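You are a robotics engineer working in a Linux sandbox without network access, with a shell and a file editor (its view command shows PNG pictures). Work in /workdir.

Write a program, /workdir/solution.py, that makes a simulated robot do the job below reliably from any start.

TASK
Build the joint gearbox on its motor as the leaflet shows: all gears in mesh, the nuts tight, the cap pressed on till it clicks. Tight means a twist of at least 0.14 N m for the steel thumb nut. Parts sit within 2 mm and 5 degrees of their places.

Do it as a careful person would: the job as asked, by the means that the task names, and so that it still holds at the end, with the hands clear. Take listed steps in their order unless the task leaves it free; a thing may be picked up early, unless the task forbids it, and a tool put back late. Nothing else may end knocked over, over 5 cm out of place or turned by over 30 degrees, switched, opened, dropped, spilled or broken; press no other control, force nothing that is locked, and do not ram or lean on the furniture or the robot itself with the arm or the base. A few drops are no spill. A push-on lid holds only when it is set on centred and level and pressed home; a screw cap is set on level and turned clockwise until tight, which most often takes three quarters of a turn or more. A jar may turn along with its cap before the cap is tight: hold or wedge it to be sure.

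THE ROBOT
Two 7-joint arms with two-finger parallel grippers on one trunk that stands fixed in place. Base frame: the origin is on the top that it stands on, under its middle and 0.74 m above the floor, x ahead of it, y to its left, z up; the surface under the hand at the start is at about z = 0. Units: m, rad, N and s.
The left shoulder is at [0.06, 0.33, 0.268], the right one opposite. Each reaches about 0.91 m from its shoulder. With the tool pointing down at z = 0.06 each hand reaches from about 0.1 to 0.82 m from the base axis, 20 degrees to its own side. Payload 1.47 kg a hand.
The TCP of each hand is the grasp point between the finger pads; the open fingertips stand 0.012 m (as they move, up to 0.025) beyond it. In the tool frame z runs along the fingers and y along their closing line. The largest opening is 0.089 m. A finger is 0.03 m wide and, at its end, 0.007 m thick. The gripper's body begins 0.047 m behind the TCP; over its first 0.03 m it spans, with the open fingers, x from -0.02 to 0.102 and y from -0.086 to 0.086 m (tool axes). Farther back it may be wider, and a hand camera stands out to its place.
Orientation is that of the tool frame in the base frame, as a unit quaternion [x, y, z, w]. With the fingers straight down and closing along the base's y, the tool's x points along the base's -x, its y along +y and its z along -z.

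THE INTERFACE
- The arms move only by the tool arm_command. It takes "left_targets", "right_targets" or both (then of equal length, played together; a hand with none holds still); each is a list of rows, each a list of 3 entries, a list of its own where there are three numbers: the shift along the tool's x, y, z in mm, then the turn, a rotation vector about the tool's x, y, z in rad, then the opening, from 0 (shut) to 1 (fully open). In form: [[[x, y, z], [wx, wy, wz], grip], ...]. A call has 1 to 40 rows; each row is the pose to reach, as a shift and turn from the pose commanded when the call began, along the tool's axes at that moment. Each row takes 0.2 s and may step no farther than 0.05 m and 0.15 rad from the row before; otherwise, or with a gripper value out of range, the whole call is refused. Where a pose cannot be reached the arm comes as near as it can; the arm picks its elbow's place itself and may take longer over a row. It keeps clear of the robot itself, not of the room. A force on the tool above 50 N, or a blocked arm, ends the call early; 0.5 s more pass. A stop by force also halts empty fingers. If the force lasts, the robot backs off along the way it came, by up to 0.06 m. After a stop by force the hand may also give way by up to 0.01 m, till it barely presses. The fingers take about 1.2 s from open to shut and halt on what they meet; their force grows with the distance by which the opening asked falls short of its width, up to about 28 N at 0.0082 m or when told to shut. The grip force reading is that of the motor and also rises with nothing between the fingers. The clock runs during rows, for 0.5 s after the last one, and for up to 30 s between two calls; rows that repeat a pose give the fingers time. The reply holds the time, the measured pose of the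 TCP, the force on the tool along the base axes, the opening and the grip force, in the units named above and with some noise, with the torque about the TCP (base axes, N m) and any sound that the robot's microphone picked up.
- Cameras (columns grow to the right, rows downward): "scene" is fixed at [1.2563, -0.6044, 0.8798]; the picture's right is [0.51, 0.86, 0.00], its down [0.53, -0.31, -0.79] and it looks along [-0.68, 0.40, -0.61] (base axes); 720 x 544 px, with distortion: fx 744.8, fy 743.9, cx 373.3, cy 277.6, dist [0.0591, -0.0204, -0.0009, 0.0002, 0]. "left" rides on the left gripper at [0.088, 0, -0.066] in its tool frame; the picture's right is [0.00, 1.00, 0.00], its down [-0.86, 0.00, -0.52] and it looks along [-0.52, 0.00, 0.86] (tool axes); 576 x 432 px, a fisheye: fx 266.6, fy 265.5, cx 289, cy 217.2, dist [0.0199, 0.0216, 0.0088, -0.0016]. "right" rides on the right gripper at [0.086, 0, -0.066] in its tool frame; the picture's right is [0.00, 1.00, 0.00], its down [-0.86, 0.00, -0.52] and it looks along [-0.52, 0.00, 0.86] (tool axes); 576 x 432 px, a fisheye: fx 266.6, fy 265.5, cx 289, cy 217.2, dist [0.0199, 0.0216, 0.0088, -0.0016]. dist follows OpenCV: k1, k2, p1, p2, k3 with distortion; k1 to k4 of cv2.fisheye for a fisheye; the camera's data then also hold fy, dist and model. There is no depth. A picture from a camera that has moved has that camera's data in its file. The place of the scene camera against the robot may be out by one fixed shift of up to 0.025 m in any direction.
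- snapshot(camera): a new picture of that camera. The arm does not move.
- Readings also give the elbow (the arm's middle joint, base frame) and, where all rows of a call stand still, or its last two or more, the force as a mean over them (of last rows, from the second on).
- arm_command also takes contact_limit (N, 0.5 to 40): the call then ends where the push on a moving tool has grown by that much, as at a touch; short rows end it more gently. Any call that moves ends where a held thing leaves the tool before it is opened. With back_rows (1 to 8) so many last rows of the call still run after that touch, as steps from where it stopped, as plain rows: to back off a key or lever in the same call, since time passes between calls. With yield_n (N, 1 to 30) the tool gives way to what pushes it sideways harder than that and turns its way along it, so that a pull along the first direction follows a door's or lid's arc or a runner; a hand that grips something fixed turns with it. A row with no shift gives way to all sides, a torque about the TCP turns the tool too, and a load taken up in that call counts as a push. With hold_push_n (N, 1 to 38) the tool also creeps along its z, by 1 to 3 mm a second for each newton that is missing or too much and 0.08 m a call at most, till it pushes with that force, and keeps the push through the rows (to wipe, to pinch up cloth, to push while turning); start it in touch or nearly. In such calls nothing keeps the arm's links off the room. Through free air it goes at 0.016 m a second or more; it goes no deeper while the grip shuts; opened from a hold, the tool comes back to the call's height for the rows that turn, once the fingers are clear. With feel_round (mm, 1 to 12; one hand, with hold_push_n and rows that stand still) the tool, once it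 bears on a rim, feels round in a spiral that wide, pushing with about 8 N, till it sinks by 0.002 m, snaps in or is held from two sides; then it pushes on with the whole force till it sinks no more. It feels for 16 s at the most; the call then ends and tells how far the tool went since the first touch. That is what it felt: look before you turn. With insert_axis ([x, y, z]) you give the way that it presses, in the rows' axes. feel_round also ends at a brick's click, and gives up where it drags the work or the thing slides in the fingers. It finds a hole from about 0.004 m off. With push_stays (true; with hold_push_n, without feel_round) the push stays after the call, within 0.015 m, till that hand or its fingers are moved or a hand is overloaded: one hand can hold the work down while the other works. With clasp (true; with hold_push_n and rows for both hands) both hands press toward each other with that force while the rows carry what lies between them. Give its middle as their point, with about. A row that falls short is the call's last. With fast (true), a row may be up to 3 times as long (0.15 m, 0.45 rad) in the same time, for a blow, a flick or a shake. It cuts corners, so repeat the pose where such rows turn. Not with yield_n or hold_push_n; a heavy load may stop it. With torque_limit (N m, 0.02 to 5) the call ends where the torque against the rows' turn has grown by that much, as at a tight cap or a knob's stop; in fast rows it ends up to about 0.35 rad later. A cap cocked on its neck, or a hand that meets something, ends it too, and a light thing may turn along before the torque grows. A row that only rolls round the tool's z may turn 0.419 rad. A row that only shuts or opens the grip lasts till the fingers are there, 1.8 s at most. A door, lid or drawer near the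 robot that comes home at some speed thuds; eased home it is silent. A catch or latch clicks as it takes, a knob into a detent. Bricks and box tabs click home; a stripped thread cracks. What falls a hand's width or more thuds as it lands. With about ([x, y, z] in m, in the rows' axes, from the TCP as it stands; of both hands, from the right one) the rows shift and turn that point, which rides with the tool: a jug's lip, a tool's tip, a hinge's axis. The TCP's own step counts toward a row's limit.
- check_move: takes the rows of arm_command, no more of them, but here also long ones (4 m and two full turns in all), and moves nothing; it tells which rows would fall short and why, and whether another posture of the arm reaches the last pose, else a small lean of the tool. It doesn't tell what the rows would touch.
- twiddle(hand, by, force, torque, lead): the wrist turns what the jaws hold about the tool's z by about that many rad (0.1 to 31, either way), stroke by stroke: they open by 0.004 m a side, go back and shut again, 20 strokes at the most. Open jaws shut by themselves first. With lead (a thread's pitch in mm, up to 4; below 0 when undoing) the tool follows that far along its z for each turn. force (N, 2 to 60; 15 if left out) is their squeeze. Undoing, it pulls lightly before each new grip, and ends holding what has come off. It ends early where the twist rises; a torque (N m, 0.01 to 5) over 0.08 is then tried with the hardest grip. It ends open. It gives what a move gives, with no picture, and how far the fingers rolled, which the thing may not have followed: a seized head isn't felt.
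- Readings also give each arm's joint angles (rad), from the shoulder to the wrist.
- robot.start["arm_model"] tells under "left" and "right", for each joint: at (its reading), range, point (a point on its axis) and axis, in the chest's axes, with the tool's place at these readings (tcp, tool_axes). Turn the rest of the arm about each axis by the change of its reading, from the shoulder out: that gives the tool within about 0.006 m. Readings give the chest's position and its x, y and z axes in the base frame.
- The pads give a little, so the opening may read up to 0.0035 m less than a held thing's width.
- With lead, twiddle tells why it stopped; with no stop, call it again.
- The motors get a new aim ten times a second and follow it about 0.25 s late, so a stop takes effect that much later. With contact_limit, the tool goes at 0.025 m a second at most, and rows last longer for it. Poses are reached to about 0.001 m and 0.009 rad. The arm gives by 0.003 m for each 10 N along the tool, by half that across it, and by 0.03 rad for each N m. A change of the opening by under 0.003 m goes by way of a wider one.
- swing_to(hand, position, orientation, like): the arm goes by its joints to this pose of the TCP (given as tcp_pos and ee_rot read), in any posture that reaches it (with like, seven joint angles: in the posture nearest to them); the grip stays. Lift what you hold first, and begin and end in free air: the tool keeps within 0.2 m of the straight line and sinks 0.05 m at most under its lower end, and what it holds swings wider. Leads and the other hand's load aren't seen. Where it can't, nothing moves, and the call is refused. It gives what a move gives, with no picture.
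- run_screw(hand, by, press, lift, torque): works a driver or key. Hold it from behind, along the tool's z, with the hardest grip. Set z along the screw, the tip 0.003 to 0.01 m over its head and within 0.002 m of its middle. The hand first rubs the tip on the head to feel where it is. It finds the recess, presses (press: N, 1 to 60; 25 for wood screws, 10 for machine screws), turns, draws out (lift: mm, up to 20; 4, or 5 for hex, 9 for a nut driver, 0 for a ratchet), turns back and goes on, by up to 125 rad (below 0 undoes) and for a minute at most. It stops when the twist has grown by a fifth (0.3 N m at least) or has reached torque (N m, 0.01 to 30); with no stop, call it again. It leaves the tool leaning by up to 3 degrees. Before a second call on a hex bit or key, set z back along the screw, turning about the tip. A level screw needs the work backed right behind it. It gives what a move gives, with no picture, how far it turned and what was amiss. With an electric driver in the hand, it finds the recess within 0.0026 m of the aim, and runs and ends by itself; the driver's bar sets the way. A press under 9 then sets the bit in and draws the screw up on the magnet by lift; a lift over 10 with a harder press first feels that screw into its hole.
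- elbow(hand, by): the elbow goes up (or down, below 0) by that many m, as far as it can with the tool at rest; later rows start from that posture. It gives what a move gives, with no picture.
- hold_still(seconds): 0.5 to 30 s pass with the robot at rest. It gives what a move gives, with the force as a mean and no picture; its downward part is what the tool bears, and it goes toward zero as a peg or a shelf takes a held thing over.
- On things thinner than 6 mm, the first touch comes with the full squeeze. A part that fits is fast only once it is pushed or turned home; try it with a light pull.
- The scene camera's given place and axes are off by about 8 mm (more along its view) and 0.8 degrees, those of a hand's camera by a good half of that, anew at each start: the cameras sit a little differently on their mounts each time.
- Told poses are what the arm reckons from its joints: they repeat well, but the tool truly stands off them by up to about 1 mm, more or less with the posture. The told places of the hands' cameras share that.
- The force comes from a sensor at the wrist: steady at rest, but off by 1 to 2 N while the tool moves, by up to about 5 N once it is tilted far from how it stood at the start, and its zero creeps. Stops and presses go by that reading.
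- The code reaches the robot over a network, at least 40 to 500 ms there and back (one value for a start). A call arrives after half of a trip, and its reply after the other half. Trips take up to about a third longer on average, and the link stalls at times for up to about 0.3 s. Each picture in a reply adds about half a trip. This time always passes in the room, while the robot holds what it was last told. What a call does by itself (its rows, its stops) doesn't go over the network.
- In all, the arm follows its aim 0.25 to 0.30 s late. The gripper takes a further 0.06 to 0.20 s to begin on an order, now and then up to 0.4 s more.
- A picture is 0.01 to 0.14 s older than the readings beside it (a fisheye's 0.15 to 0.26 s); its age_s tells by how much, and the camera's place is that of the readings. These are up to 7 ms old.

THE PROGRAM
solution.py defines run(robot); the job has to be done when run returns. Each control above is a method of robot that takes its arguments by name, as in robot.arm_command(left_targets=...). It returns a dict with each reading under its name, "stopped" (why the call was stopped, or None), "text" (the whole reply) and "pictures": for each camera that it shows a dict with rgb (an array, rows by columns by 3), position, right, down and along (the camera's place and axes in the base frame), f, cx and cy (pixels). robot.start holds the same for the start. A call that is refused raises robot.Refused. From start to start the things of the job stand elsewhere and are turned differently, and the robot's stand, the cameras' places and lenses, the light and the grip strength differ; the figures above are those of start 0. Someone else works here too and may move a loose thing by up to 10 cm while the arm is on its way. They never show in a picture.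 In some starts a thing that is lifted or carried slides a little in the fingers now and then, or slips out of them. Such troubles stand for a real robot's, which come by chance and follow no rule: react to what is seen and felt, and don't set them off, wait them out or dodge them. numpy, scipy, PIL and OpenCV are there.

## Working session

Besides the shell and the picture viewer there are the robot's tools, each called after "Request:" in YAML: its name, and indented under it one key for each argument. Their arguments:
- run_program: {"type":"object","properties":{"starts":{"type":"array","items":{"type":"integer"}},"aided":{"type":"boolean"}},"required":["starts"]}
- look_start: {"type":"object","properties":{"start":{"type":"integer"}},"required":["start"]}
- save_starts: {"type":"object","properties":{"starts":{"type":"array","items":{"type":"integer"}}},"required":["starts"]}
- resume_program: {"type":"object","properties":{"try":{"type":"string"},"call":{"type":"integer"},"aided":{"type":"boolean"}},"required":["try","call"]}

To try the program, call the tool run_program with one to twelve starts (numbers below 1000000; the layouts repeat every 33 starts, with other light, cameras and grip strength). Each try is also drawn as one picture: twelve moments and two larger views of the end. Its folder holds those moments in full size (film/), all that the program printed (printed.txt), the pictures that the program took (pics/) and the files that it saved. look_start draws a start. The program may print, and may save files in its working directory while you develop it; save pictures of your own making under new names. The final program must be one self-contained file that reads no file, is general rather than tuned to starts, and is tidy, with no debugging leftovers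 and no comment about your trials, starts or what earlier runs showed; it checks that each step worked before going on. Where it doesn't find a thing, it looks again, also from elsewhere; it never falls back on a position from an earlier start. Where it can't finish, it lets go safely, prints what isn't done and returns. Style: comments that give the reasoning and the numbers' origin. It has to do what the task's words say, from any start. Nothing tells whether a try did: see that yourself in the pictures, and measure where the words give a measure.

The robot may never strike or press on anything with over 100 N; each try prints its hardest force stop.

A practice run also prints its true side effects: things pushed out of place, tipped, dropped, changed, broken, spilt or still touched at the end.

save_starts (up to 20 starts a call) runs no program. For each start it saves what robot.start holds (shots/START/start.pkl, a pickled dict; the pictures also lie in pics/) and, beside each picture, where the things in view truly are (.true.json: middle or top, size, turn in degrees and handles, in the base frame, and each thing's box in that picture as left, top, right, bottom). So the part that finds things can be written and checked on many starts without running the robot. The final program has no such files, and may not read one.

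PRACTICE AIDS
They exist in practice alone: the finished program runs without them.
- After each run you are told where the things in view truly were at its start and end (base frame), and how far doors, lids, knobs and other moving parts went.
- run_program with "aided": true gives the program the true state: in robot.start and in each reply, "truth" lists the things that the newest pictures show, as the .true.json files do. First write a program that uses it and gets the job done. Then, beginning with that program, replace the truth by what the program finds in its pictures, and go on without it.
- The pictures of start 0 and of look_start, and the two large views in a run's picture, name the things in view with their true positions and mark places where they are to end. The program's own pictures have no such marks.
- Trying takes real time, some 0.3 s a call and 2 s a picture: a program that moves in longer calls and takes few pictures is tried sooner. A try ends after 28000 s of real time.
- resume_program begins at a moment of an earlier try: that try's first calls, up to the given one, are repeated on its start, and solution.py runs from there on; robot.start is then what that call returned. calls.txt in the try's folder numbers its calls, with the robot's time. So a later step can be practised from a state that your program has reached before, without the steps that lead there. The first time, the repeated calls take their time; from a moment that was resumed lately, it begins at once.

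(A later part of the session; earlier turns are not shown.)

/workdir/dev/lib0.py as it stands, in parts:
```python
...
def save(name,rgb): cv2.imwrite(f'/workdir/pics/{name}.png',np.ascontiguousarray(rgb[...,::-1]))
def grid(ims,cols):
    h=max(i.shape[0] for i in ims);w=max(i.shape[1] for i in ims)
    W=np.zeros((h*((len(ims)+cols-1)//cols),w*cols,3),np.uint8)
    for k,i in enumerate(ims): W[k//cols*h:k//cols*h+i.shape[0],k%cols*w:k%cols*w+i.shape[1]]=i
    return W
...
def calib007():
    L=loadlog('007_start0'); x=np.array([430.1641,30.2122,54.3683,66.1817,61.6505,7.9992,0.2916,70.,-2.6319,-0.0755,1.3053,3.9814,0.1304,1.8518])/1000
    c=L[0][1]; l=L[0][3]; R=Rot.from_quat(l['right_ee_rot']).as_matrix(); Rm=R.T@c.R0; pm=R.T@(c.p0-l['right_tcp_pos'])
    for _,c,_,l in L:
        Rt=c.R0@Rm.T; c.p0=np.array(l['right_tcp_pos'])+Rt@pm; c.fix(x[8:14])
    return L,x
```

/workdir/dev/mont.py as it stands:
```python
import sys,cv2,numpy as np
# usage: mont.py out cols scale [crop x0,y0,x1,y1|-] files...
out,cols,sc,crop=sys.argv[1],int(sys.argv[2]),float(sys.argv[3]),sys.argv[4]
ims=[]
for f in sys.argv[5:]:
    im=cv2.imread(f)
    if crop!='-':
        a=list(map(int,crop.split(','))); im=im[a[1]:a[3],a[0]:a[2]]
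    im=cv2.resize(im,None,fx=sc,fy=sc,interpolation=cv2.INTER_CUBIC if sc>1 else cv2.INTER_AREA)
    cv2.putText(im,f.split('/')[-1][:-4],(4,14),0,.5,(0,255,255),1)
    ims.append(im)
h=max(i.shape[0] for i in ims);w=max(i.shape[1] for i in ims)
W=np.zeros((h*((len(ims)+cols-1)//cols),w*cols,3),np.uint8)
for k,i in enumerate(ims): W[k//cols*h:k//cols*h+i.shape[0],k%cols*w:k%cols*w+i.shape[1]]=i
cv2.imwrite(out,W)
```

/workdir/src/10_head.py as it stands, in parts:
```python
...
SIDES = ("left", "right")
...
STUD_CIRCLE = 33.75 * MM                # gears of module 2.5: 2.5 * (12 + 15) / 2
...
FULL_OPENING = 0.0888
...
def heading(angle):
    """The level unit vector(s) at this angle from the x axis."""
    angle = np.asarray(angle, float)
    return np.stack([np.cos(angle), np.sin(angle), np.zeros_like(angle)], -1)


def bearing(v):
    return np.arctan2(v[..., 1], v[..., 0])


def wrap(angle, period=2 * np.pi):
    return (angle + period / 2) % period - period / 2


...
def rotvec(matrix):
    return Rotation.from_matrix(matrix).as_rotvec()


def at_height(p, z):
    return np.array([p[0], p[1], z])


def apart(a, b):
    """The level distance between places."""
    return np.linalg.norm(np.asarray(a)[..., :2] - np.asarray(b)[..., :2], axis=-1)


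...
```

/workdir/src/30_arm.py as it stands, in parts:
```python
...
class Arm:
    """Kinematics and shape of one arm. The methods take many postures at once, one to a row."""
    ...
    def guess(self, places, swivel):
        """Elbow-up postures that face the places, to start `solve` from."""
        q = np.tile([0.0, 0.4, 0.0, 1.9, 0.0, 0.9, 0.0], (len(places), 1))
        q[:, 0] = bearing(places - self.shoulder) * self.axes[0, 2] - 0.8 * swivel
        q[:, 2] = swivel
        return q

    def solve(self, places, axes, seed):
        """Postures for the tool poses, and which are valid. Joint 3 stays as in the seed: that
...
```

View /workdir/start0/pics/000_scene.png

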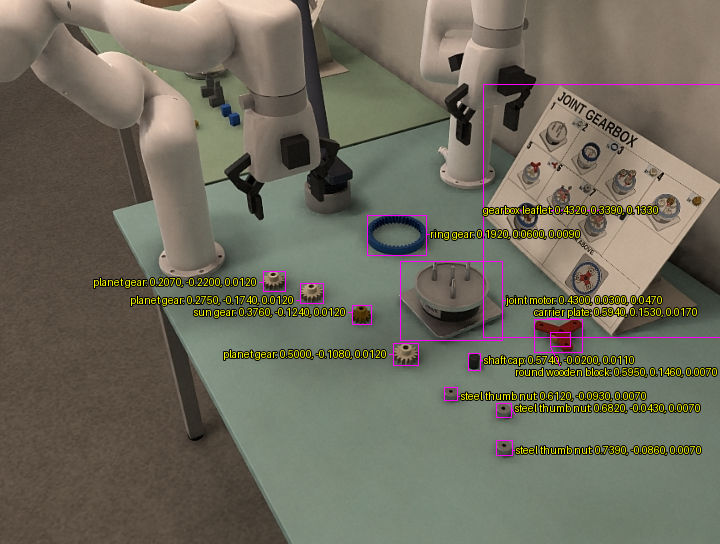

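View /workdir/pics/layouts.png

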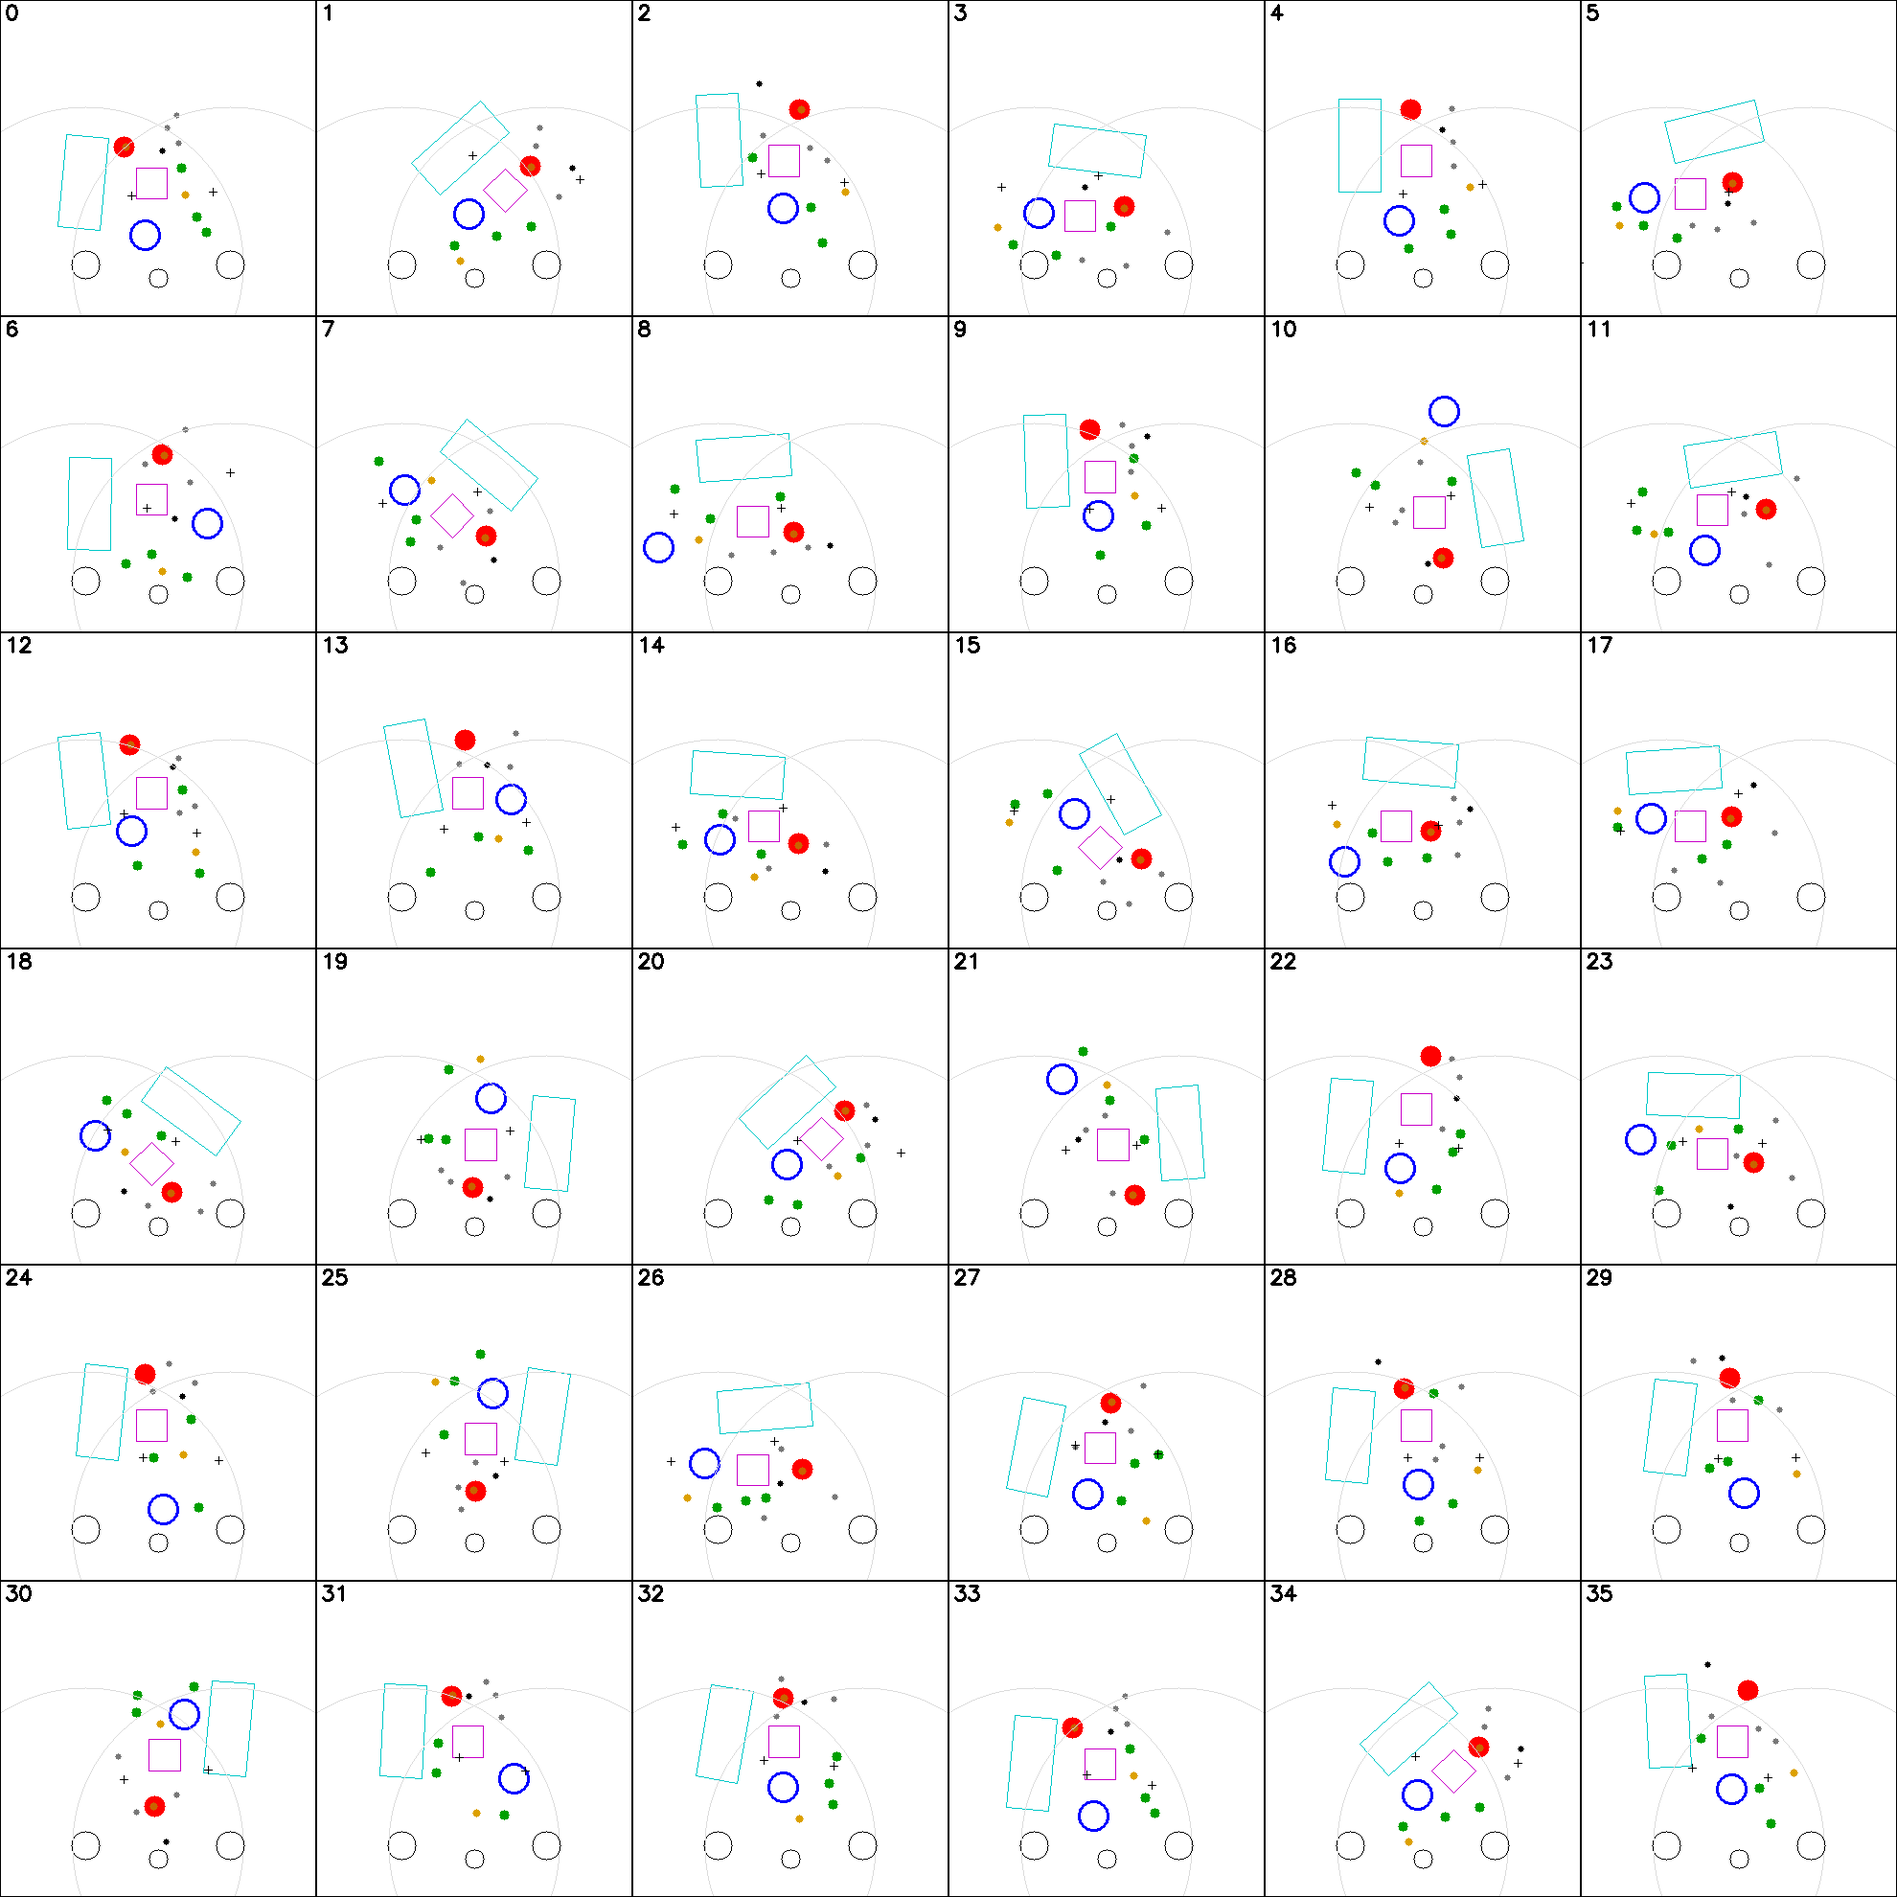

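```bash
cd /workdir/dev; cat > v1.py <<'E'
from lib0 import *
L,x=calib007()
print([(i,l[0]) for i,l in enumerate(L)])
ims=[L[i][1].rgb for i in (30,31,32,33)]
save('v1',np.clip(grid(ims,2)*1.3,0,255).astype(np.uint8))
E
python v1.py
```

```text
[(0, 'motor_axis'), (1, 'motor_axis'), (2, 'motor_axis'), (3, 'motor_axis'), (4, 'motor_axis'), (5, 'motor_top'), (6, 'motor_top'), (7, 'motor_top'), (8, 'motor_top'), (9, 'motor_side'), (10, 'planet'), (11, 'planet'), (12, 'planet_obl'), (13, 'sun'), (14, 'sun'), (15, 'sun_obl'), (16, 'nut'), (17, 'nut'), (18, 'nut_obl'), (19, 'cap'), (20, 'cap'), (21, 'cap_obl'), (22, 'ring'), (23, 'ring'), (24, 'ring_obl'), (25, 'carrier'), (26, 'carrier'), (27, 'carrier_obl'), (28, 'nut_side'), (29, 'planet_side'), (30, 'fingers'), (31, 'fingers'), (32, 'pole'), (33, 'pole')]
```

View /workdir/pics/v1.png

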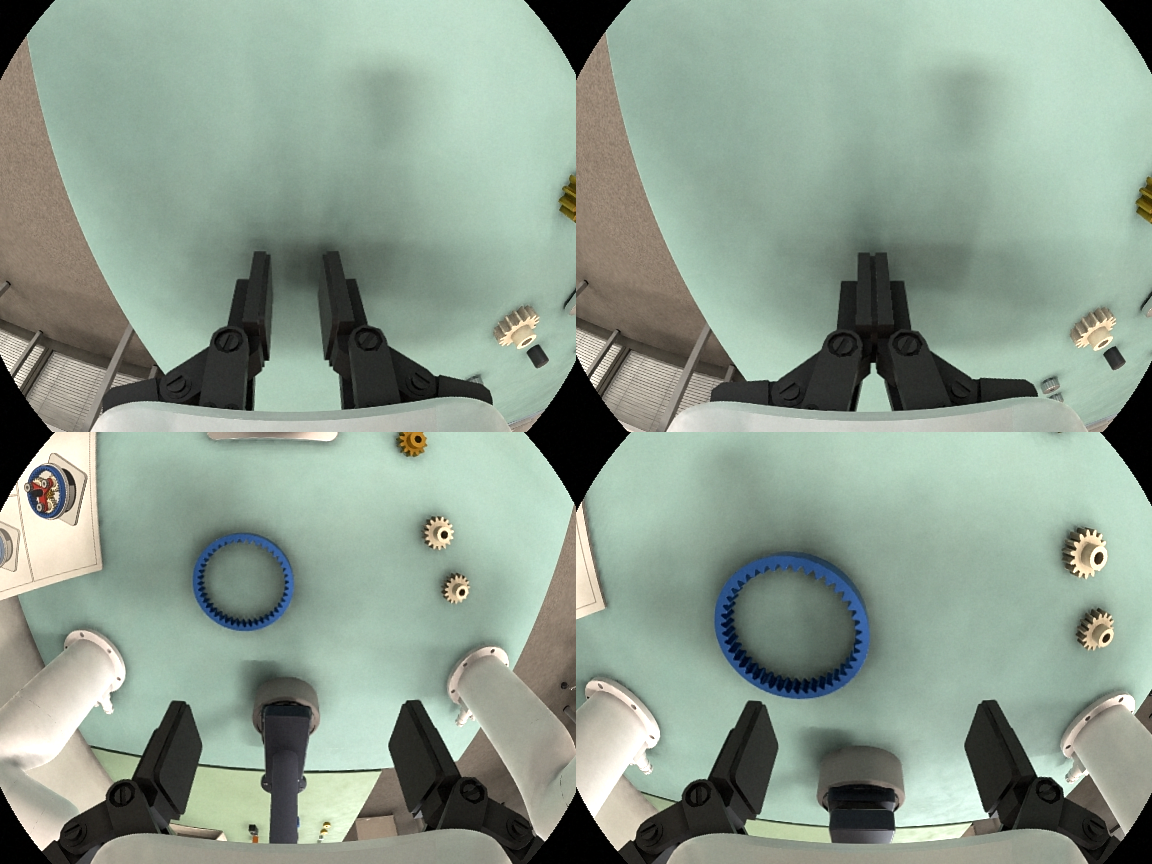

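```bash
cd /workdir; cat > dev/xh.py <<'E'
import pickle,time
D=pointing_down
class X:
    def __init__(s,robot):
        s.robot=robot; s.last=robot.start; s.arms={h:Arm(h,robot.start) for h in SIDES} if 'arm_model' in robot.start else None; s.h='right'; s.log=[]; s.aim={}; s.g={h:None for h in SIDES}; s.truth=robot.start.get('truth')
    def pose(s): return np.array(s.last[s.h+'_tcp_pos']),Rotation.from_quat(s.last[s.h+'_ee_rot']).as_matrix()
    def rep(s,tag,p=None,R=None):
        p1,R1=s.pose(); l=s.last; h=s.h
        print(tag,'t%.0f'%l['t'],np.round(p1*1000,1),'' if p is None else 'e'+str(np.round((p1-p)*1000,1))+str(np.round(rotvec(R1@R.T)*1000).astype(int)),'F',l[h+'_force'],'T',l[h+'_torque'],'w',l[h+'_grip_width'],l[h+'_finger_force'],l['stopped'] or '',l.get('sound',''))
    def swing(s,p,R,sw=0):
        a=s.arms[s.h]; q,ok=a.solve(np.array([p]),R[None],a.guess(np.array([p]),sw))
        if not ok[0]: print('IK bad',q)
        s.last=s.robot.swing_to(hand=s.h,position=list(map(float,p)),orientation=Rotation.from_matrix(R).as_quat().tolist(),like=q[0].tolist())
        s.aim[s.h]=(np.array(p,float),R); s.rep('swing',p,R)
    def go(s,p=None,R=None,w=None,step=.03,hold=0,tag='go',quiet=False,**k):
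        p0,R0=s.aim.get(s.h) or s.pose(); p=p0 if p is None else np.array(p,float); R=R0 if R is None else R
        if w is not None: s.g[s.h]=w/FULL_OPENING
        if s.g[s.h] is None: s.g[s.h]=0. if s.last[s.h+'_finger_force']>10 else min(1,s.last[s.h+'_grip_width']/FULL_OPENING)
        d=R0.T@(p-p0); r=rotvec(R0.T@R)
        n=int(min(40-hold,max(1,np.ceil(np.linalg.norm(d)/step),np.ceil(np.linalg.norm(r)/.14))))
        rows=[[(d*1000*i/n).tolist(),(r*i/n).tolist(),s.g[s.h]] for i in range(1,n+1)]; rows+=[rows[-1]]*hold
        s.last=s.robot.arm_command(**{s.h+'_targets':rows},**k)
        s.aim[s.h]=(s.pose()[0],R) if s.last['stopped'] or 'hold_push_n' in k else (p,R)
        if not quiet: s.rep(tag,p,R)
    def settle(s,p,n=4):
        for i in range(n):
            e=np.array(p)-s.pose()[0]
            if np.linalg.norm(e[:2])<.00015: break
            s.go(s.aim[s.h][0]+e*[.7,.7,0],hold=1,quiet=True)
        s.rep('settled%d'%i,np.array(p),s.aim[s.h][1])
    def down(s,z,**k): s.go(at_height(s.aim[s.h][0],z),**k)
    def snap(s,tag,c=None):
        o=s.robot.snapshot(camera=c or s.h); s.truth=o.get('truth'); s.log.append((tag,c or s.h,o,{k:v for k,v in s.last.items() if k!='pictures'}))
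        pickle.dump(s.log,open('log.pkl','wb'))
    def tell(s,name,near=None):
        T=s.truth if isinstance(s.truth,list) else s.truth['things']
        for t in T:
            if name in t['name'] and (near is None or apart(t['centre'],near)<.08): print('   truth',t['name'],t['centre'],t['yaw'],t['tilt'],t['foot_top_z'])
    def thing(s,name,near):
        T=s.truth if isinstance(s.truth,list) else s.truth['things']
        t=min((t for t in T if name in t['name']),key=lambda t:apart(t['centre'],near)); return np.array(t['centre']),np.radians(t['yaw'])
M=np.array([.43016,.0302,0]); STUDS=[M+STUD_CIRCLE*heading(np.radians(a)) for a in (90,210,330)]
E
cat > dev/t2.py <<'E'
def run(robot):
    x=X(robot); print(type(x.truth), list(robot.start.keys()))
    x.h='left'; x.swing([.5,.25,.42],D(.3)); x.h='right'
    c,ph=x.thing('ring',[.19,.06])
    x.swing(at_height(c,.15),D(0)); x.snap('ring'); c,ph=x.thing('ring',c); x.tell('ring')
    P=2*np.pi/42
    a=ph+np.round((np.radians(30)-ph)/P)*P      # grasp direction, at a gap
    yaw=a-np.pi/2
    g=c+heading(a)*.0550
    x.go(at_height(g,.07),D(yaw),w=.030,hold=3); x.down(.007+.0252,hold=1); x.go(w=0,hold=3,tag='shut'); x.snap('ringheld'); x.tell('ring')
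    x.down(.14,hold=2); x.snap('ringup'); x.tell('ring')
    g=M+heading(a)*.0550
    x.go(at_height(g,.135)); x.down(.095,hold=1); x.settle(at_height(g,.095)); x.snap('ringover'); x.tell('ring')
    x.down(.078,step=.001,contact_limit=4,tag='touch'); x.snap('ringin'); x.tell('ring')
    x.go(w=.022,hold=3); x.down(.15,hold=2); x.snap('ringdone'); x.tell('ring'); rc,rph=x.thing('ring',M)
    # planets
    for near,k,off,dph in (([.275,-.174],0,0,0),([.5,-.108],1,.0008,0)):
        c,ph=x.thing('planet',near) if False else (np.array(near+[0]),0)
        x.go(at_height(c,.15),D(0),w=.034,hold=2); x.snap('pl'); c,ph=x.thing('planet',c); x.tell('planet',c)
        x.go(at_height(c,.06),D(-np.pi/2)); x.down(.0145+.0254,hold=1); x.settle(at_height(c,.04)); x.go(w=0,hold=2,tag='shut'); x.snap('pl1'); x.tell('planet',c)
        x.go(w=.026,hold=2); x.go(R=D(0),hold=1); x.settle(at_height(c,.04));  x.go(w=0,hold=2,tag='shut'); x.snap('pl2'); x.tell('planet',c)
        x.down(.15,hold=2); x.snap('plup'); x.tell('planet',c); _,ph=x.thing('planet',c)
        s=STUDS[k]; b=bearing(s-M)
        # ring gap nearest the stud's direction, at angle d from it; a planet tooth must then point b+d*42/15
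        d=wrap(rph-b,P); want=b+d*42/15; PP=2*np.pi/15
        yaw0=wrap(b+np.pi/2,np.pi)
        yaw=yaw0+wrap(want-ph-yaw0,PP)+dph
        s=s+[off,0,0]
        x.go(at_height(s,.15),D(yaw)); x.down(.137,hold=1); x.settle(at_height(s,.137)); x.snap('plover'); x.tell('planet',M)
        x.down(.118,step=.002,contact_limit=4,tag='thread',hold=1); x.settle(at_height(s,.118))
        x.down(.088,step=.001,contact_limit=4,tag='touch'); x.snap('plin'); x.tell('planet',M)
        x.go(w=.023,hold=3); x.down(.15,hold=2); x.snap('pldone'); x.tell('planet',M); x.tell('ring'); rc,rph=x.thing('ring',M)
E
cat src/10_head.py src/30_arm.py dev/xh.py dev/t2.py > solution.py
```

```text
(no output)
```

Request:
run_program:
  starts: [0]
  aided: true

```text
start 0: the program ran to its end; ended at 120 s after 88 calls; force stops 0; side effects: none; picture: runs/009_start0/film.png
truly, at the start (base frame, m): ring gear middle [0.192, 0.06, 0.009], turned 19.0 degrees; planet gear middle [0.207, -0.22, 0.012], turned -96.0 degrees; planet gear middle [0.275, -0.174, 0.012], turned 0.0 degrees; planet gear middle [0.5, -0.108, 0.012], turned -27.0 degrees; sun gear middle [0.376, -0.124, 0.012], turned -125.0 degrees; carrier plate middle [0.594, 0.153, 0.017], turned 5.0 degrees; steel thumb nut middle [0.739, -0.086, 0.007], turned 159.0 degrees; steel thumb nut middle [0.682, -0.043, 0.007], turned -137.0 degrees; steel thumb nut middle [0.612, -0.093, 0.007], turned 81.0 degrees; shaft cap middle [0.574, -0.02, 0.011], turned -105.0 degrees; joint motor middle [0.43, 0.03, 0.047], turned 0.0 degrees; gearbox leaflet middle [0.432, 0.339, 0.133], turned -5.0 degrees; round wooden block middle [0.595, 0.146, 0.007], turned -97.0 degrees
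truly, at the end (base frame, m): ring gear middle [0.431, 0.03, 0.063], turned 19.0 degrees; planet gear middle [0.207, -0.22, 0.012], turned -96.0 degrees; planet gear middle [0.432, 0.065, 0.087], turned 11.0 degrees; planet gear middle [0.401, 0.013, 0.074], turned -85.0 degrees; sun gear middle [0.376, -0.124, 0.012], turned -125.0 degrees; carrier plate middle [0.594, 0.153, 0.017], turned 5.0 degrees; steel thumb nut middle [0.739, -0.086, 0.007], turned 159.0 degrees; steel thumb nut middle [0.682, -0.043, 0.007], turned -137.0 degrees; steel thumb nut middle [0.612, -0.093, 0.007], turned 81.0 degrees; shaft cap middle [0.574, -0.02, 0.011], turned -105.0 degrees; joint motor middle [0.43, 0.03, 0.047], turned 0.0 degrees; round wooden block middle [0.595, 0.146, 0.007], turned -97.0 degrees; gearbox leaflet middle [0.432, 0.339, 0.133], turned -5.0 degrees
-0.1][-1  1  1] F [-0.3, 0.0, 0.2] T [-0.01, -0.05, 0.01] w 0.0343 0.2  
shut t89 [ 500.2 -107.9   39.9] e[ 0.5 -0.2  0. ][-1  1  1] F [-0.3, 0.0, 0.0] T [0.0, -0.02, 0.0] w 0.0189 28.4  
   truth planet gear [0.5, -0.108, 0.012] -27.0 0 [0.0, 0.023]
go t91 [ 500.2 -107.9   39.9] e[ 0.5 -0.2  0. ][-1  1  1] F [-0.3, 0.1, 0.0] T [-0.01, -0.04, 0.01] w 0.0257 0.1  
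go t94 [ 500.  -108.    39.9] e[ 0.3 -0.3  0. ][-2  4  0] F [-0.5, 0.1, 0.0] T [-0.02, -0.07, 0.01] w 0.0257 0.0  
settled0 t94 [ 500.  -108.    39.9] e[ 0.   0.  -0.1][-2  4  0] F [-0.5, 0.1, 0.0] T [-0.02, -0.07, 0.01] w 0.0257 0.0  
shut t96 [ 500.1 -108.    39.8] e[ 0.4 -0.3 -0.1][-2  4 -2] F [-0.4, 0.0, -0.1] T [-0.01, -0.06, 0.01] w 0.0189 28.0  
   truth planet gear [0.5, -0.108, 0.012] -27.0 0 [0.0, 0.023]
go t98 [ 499.2 -108.1  150. ] e[-0.5 -0.4  0. ][-2  2 -2] F [-0.2, 0.0, -0.2] T [0.0, -0.03, 0.0] w 0.0189 27.5  
   truth planet gear [0.499, -0.108, 0.122] -27.0 0 [0.11, 0.133]
go t100 [401.6  12.9 150. ] e[-0.1 -0.4  0. ][-3 -1  3] F [-0.2, 0.0, 0.0] T [0.0, -0.02, 0.02] w 0.0189 27.7  
go t102 [401.6  12.1 136.7] e[-0.1 -1.2 -0.3][-1 -2  5] F [-0.2, 0.0, -0.4] T [0.0, -0.02, 0.01] w 0.0189 28.0  
settled3 t106 [402.2  13.1 136.9] e[ 0.5 -0.2 -0.1][-3 -1 -3] F [-0.3, -0.1, -0.3] T [0.02, -0.04, 0.01] w 0.0189 27.9  
   truth planet gear [0.432, 0.065, 0.087] 11.0 4 [0.073, 0.1]
   truth planet gear [0.402, 0.013, 0.108] -85.0 0 [0.097, 0.12]
thread t109 [401.9  14.1 117.9] e[ 0.1  0.3 -0.1][-3 -1 -3] F [-0.4, 0.0, -0.1] T [0.01, -0.05, 0.01] w 0.0189 28.1  
settled3 t114 [401.8  13.9 117.8] e[ 0.1  0.6 -0.2][-3 -1 -3] F [-0.2, 0.1, -0.2] T [-0.02, -0.03, 0.01] w 0.0189 27.9  
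touch t116 [401.3  13.4 114.2] e[-0.3 -0.3 26.2][-3 -1 -3] F [-0.8, -0.1, -0.2] T [-0.03, -0.01, 0.0] w 0.0189 28.0 stopped in row 7 (right hand): the force on the tool changed by as much as was asked; the commanded pose now lies on the row's line, as far along as the tool got 
   truth planet gear [0.432, 0.065, 0.087] 11.0 4 [0.073, 0.1]
   truth planet gear [0.401, 0.013, 0.086] -85.0 0 [0.074, 0.098]
go t118 [402.   13.1 114.3] e[ 0.7 -0.3  0.1][-2  1 -3] F [-0.2, 0.0, 0.1] T [0.0, -0.03, 0.01] w 0.0227 0.1  
go t119 [401.7  13.1 150.3] e[ 0.4 -0.3  0.3][-2  1 -3] F [-0.2, -0.2, 0.0] T [0.03, -0.03, 0.01] w 0.0227 0.1  
   truth planet gear [0.432, 0.065, 0.087] 11.0 4 [0.073, 0.1]
   truth planet gear [0.401, 0.013, 0.074] -85.0 3 [0.061, 0.087]
   truth ring gear [0.431, 0.03, 0.063] 19.0 2 [0.052, 0.074]
```

```bash
cd /workdir; head -c 7000 runs/009_start0/printed.txt; ls runs/009_start0/pics | grep png | tr '\n' ' '
```

```text
<class 'list'> ['stopped', 'text', 't', 'left_tcp_pos', 'left_ee_rot', 'left_force', 'left_torque', 'left_grip_width', 'left_finger_force', 'left_joint angles', 'left_elbow', 'right_tcp_pos', 'right_ee_rot', 'right_force', 'right_torque', 'right_grip_width', 'right_finger_force', 'right_joint angles', 'right_elbow', 'chest position', 'chest axes', 'truth', 'pictures', 'arm_model']
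swing t2 [500.2 250.1 420.2] e[0.2 0.1 0.2][ 1  4 -3] F [-0.1, -0.1, 0.3] T [0.03, -0.03, 0.0] w 0.0888 0.1  
swing t4 [191.5  60.2 150.1] e[-0.5  0.2  0.1][-2 -6  4] F [-0.1, -0.1, 0.1] T [0.03, -0.01, 0.0] w 0.0888 0.2  
   truth ring gear [0.192, 0.06, 0.009] 19.0 0 [0.0, 0.017]
go t7 [241.3  85.4  70. ] e[ 0.5 -0.1  0. ][-1  5  3] F [0.2, 0.0, 0.1] T [0.0, 0.03, 0.0] w 0.0305 0.0  
go t8 [241.1  85.7  31.7] e[ 0.3  0.2 -0.5][-2  4  3] F [-0.2, 0.2, -0.2] T [-0.04, -0.03, 0.0] w 0.0305 0.1  
shut t10 [241.1  85.7  31.9] e[ 0.3  0.2 -0.3][0 4 3] F [-0.3, 0.0, 0.1] T [-0.04, 0.03, 0.02] w 0.0116 28.0  
   truth ring gear [0.192, 0.06, 0.009] 19.0 0 [0.0, 0.017]
go t13 [241.1  85.5 139.7] e[ 0.3  0.  -0.3][ 2 -1  3] F [-0.2, 0.0, -1.4] T [0.02, -0.1, 0.0] w 0.0116 28.0  
   truth ring gear [0.192, 0.06, 0.116] 19.0 0 [0.107, 0.125]
go t15 [479.1  56.5 135.5] e[0.2 0.8 0.5][ 2 -1  3] F [-0.6, 0.1, -1.5] T [0.04, -0.15, 0.0] w 0.0116 27.6  
go t17 [478.6  55.6  95.1] e[-0.3 -0.1  0.1][ 2 -1  3] F [-0.2, 0.1, -1.1] T [0.02, -0.08, 0.0] w 0.0116 28.0  
settled1 t18 [478.9  55.7  94.9] e[-0.   0.  -0.1][ 2 -1  3] F [-0.2, 0.1, -1.3] T [0.01, -0.09, 0.0] w 0.0116 28.3  
   truth ring gear [0.43, 0.03, 0.071] 19.0 0 [0.062, 0.08]
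touch t21 [479.6  56.   87.8] e[0.5 0.3 9.8][3 1 3] F [-0.6, -0.2, 0.6] T [0.01, -0.08, -0.01] w 0.0116 27.5 stopped in row 11 (right hand): the force on the tool changed by as much as was asked; the commanded pose now lies on the row's line, as far along as the tool got 
   truth ring gear [0.431, 0.03, 0.064] 19.0 0 [0.055, 0.073]
go t23 [479.1  55.6  87.8] e[-0.5 -0.4  0. ][3 1 3] F [-0.2, 0.0, 0.0] T [0.0, -0.03, 0.0] w 0.0219 0.2  
go t25 [478.9  55.5 150. ] e[-0.7 -0.5  0. ][ 2 -1  3] F [-0.4, 0.0, 0.0] T [0.0, -0.06, 0.0] w 0.0219 0.0  
   truth ring gear [0.431, 0.03, 0.063] 19.0 2 [0.052, 0.074]
go t29 [ 274.3 -174.3  149.6] e[-0.7 -0.3 -0.4][ 0 -2  4] F [-0.1, 0.0, -0.1] T [0.0, -0.01, 0.0] w 0.034 0.0  
   truth planet gear [0.275, -0.174, 0.012] 0.0 0 [0.0, 0.023]
go t32 [ 274.5 -174.3   60. ] e[-0.5 -0.3  0. ][ 1  1 -3] F [-0.2, -0.2, 0.2] T [0.03, -0.04, 0.0] w 0.034 0.0  
go t33 [ 274.2 -174.4   40. ] e[-0.8 -0.4  0.1][4 1 3] F [-0.1, 0.0, 0.0] T [0.0, -0.02, 0.0] w 0.034 0.0  
settled3 t38 [ 274.5 -173.6   40. ] e[-0.5  0.4  0. ][3 0 3] F [-0.3, 0.0, -0.1] T [0.0, -0.04, 0.0] w 0.034 0.0  
shut t40 [ 274.5 -173.6   40. ] e[-0.5  0.2  0.1][3 0 3] F [-0.4, 0.0, 0.0] T [-0.01, -0.06, 0.0] w 0.0189 28.8  
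   truth planet gear [0.275, -0.174, 0.012] 0.0 0 [0.0, 0.023]
go t41 [ 274.5 -173.6   40. ] e[-0.5  0.2  0.1][3 0 3] F [-0.2, 0.2, 0.0] T [-0.02, -0.03, 0.0] w 0.0259 0.1  
go t45 [ 274.5 -173.6   40. ] e[-0.5  0.2  0.1][2 0 2] F [-0.4, -0.1, -0.1] T [0.01, -0.06, 0.0] w 0.0259 0.0  
settled3 t49 [ 275.3 -174.1   39.9] e[ 0.3 -0.1 -0.1][0 0 0] F [-0.1, 0.0, 0.0] T [0.0, -0.01, 0.0] w 0.0259 0.1  
shut t51 [ 274.9 -174.2   39.8] e[-0.2  0.  -0.1][0 0 0] F [-0.1, 0.2, -0.2] T [-0.02, -0.02, 0.01] w 0.0181 28.1  
   truth planet gear [0.276, -0.175, 0.012] 0.0 0 [0.0, 0.023]
go t53 [ 274.3 -174.4  149.7] e[-0.8 -0.2 -0.3][0 0 0] F [-0.2, 0.3, -0.2] T [-0.04, -0.04, 0.0] w 0.0181 27.1  
   truth planet gear [0.275, -0.175, 0.122] 0.0 0 [0.11, 0.133]
go t56 [430.3  63.8 149.7] e[ 0.1 -0.2 -0.3][ 0  0 -1] F [-0.2, 0.2, 0.1] T [-0.03, -0.03, -0.01] w 0.0181 27.9  
go t57 [430.   63.4 136.6] e[-0.2 -0.6 -0.4][ 0 -2 -1] F [-0.4, 0.1, -0.1] T [-0.01, -0.05, 0.0] w 0.0181 28.0  
settled3 t62 [430.4  64.3 137.2] e[0.2 0.3 0.2][ 0 -2 -1] F [-0.3, 0.0, -0.2] T [-0.01, -0.05, 0.0] w 0.0181 28.1  
   truth planet gear [0.431, 0.064, 0.109] 11.0 0 [0.097, 0.12]
thread t65 [430.1  63.8 117.6] e[-0.8 -0.3 -0.4][ 0 -2  1] F [-0.3, 0.0, -0.1] T [0.0, -0.04, 0.01] w 0.0181 27.9  
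settled3 t69 [430.2  63.8 117.7] e[ 0.  -0.2 -0.3][ 0 -2 -1] F [-0.2, -0.1, -0.2] T [0.02, -0.03, 0.01] w 0.0181 27.8  
touch t72 [430.5  64.8 115.5] e[-0.3  0.3 27.5][0 0 1] F [-0.5, -0.2, 0.7] T [-0.02, -0.04, 0.0] w 0.0181 28.1 stopped in row 7 (right hand): the force on the tool changed by as much as was asked; the commanded pose now lies on the row's line, as far along as the tool got 
   truth planet gear [0.431, 0.065, 0.087] 11.0 0 [0.076, 0.099]
go t74 [430.6  64.9 115.4] e[ 0.1  0.1 -0.1][ 0 -2  1] F [-0.2, -0.1, 0.1] T [0.02, -0.02, 0.0] w 0.0232 0.0  
go t75 [430.5  64.4 149.8] e[ 0.  -0.4 -0.2][ 0 -2 -1] F [-0.3, 0.1, 0.0] T [-0.01, -0.04, 0.0] w 0.0232 0.1  
   truth planet gear [0.432, 0.065, 0.087] 11.0 4 [0.073, 0.1]
   truth ring gear [0.431, 0.03, 0.063] 19.0 2 [0.052, 0.074]
go t78 [ 500.3 -108.2  150.1] e[ 0.3 -0.2  0.1][-2 -2  2] F [-0.4, 0.0, -0.1] T [0.0, -0.06, 0.0] w 0.0343 0.0  
   truth planet gear [0.5, -0.108, 0.012] -27.0 0 [0.0, 0.023]
go t81 [ 499.9 -108.7   60.5] e[-0.1 -0.7  0.5][-1  1  1] F [-0.2, 0.1, 0.2] T [-0.02, -0.02, 0.01] w 0.0343 0.1  
go t82 [ 499.8 -108.8   39.8] e[-0.2 -0.8 -0.1][-1  4  1] F [-0.1, 0.2, 0.1] T [-0.03, -0.02, 0.01] w 0.0343 0.1  
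settled3 t87 [ 500.3 -107.9   39.9] e[ 0.3  0.1 -0.1][-1  1  1] F [-0.3, 0.0, 0.2] T [-0.01, -0.05, 0.01] w 0.0343 0.2  
shut t89 [ 500.2 -107.9   39.9] e[ 0.5 -0.2  0. ][-1  1  1] F [-0.3, 0.0, 0.0] T [0.0, -0.02, 0.0] w 0.0189 28.4  
   truth planet gear [0.5, -0.108, 0.012] -27.0 0 [0.0, 0.023]
go t91 [ 500.2 -107.9   39.9] e[ 0.5 -0.2  0. ][-1  1  1] F [-0.3, 0.1, 0.0] T [-0.01, -0.04, 0.01] w 0.0257 0.1  
go t94 [ 500.  -108.    39.9] e[ 0.3 -0.3  0. ][-2  4  0] F [-0.5, 0.1, 0.0] T [-0.02, -0.07, 0.01] w 0.0257 0.0  
settled0 t94 [ 500.  -108.    39.9] e[ 0.   0.  -0.1][-2  4  0] F [-0.5, 0.1, 0.0] T [-0.02, -0.07, 0.01] w 0.0257 0.0  
shut t96 [ 500.1 -108.    39.8] e[ 0.4 -0.3 -0.1][-2  4 -2] F [-0.4, 0.0, -0.1] T [-0.01, -0.06, 0.01] w 0.0189 28.0  
   truth planet gear [0.5, -0.108, 0.012] -27.0 0 [0.0, 0.023]
go t98 [ 499.2 -108.1  150. ] e[-0.5 -0.4  0. ][-2  2 -2] F [-0.2, 0.0, -0.2] T [0.0, -0.03, 0.0] w 0.0189 27.5  
   truth planet gear [0.499, -0.108, 0.122] -27.0 0 [0.11, 0.133]
go t100 [401.6  12.9 150. ] e[-0.1 -0.4  0. ][-3 -1  3] F [-0.2, 0.0, 0.0] T [0.0, -0.02, 0.02] w 0.0189 27.7  
go t102 [401.6  12.1 136.7] e[-0.1 -1.2 -0.3][-1 -2  5] F [-0.2, 0.0, -0.4] T [0.0, -0.02, 0.01] w 0.0189 28.0  
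settled3 t106 [402.2  13.1 136.9] e[ 0.5 -0.2 -0.1][-3 -1 -3] F [-0.3, -0.1, -0.3] T [0.02, -0.04, 0.01] w 0.0189 27.9  
   truth planet gear [0.432, 0.065, 0.087] 11.0 4 [0.073, 0.1]
   truth planet gear [0.402, 0.013, 0.108] -85.0 0 [0.097, 0.12]
thread t109 [401.9  14.1 117.9] e[ 0.1  0.3 -0.1][-3 -1 -3] F [-0.4, 0.0, -0.1] T [0.01, -0.05, 0.01] w 0.0189 28.1  
settled3 t114 [401.8  13.9 117.8] e[ 0.1000_left.png 000_right.png 000_scene.png 003_right.png 008_right.png 011_right.png 016_right.png 018_right.png 022_right.png 025_right.png 035_right.png 045_right.png 047_right.png 056_right.png 064_right.png 068_right.png 070_right.png 080_right.png 085_right.png 087_right.png 096_right.png 104_right.png 108_right.png 
```

```bash
cd /workdir; P=runs/009_start0/pics; python dev/mont.py pics/v2.png 3 1.6 90,60,490,400 $P/018_right.png $P/022_right.png $P/025_right.png $P/056_right.png $P/068_right.png $P/108_right.png; sed -n 15,30p runs/009_start0/calls.txt | cut -c1-400
```

```text
15 21.2 s snapshot
16 23.2 s arm_command
17 25.0 s arm_command
18 25.1 s snapshot
19 28.6 s arm_command
20 28.8 s snapshot
21 32.0 s arm_command
22 33.1 s arm_command
23 34.2 s arm_command
24 35.3 s arm_command
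25 36.5 s arm_command
26 37.6 s arm_command
27 39.5 s arm_command
28 39.7 s snapshot
29 41.3 s arm_command
30 44.6 s arm_command
```

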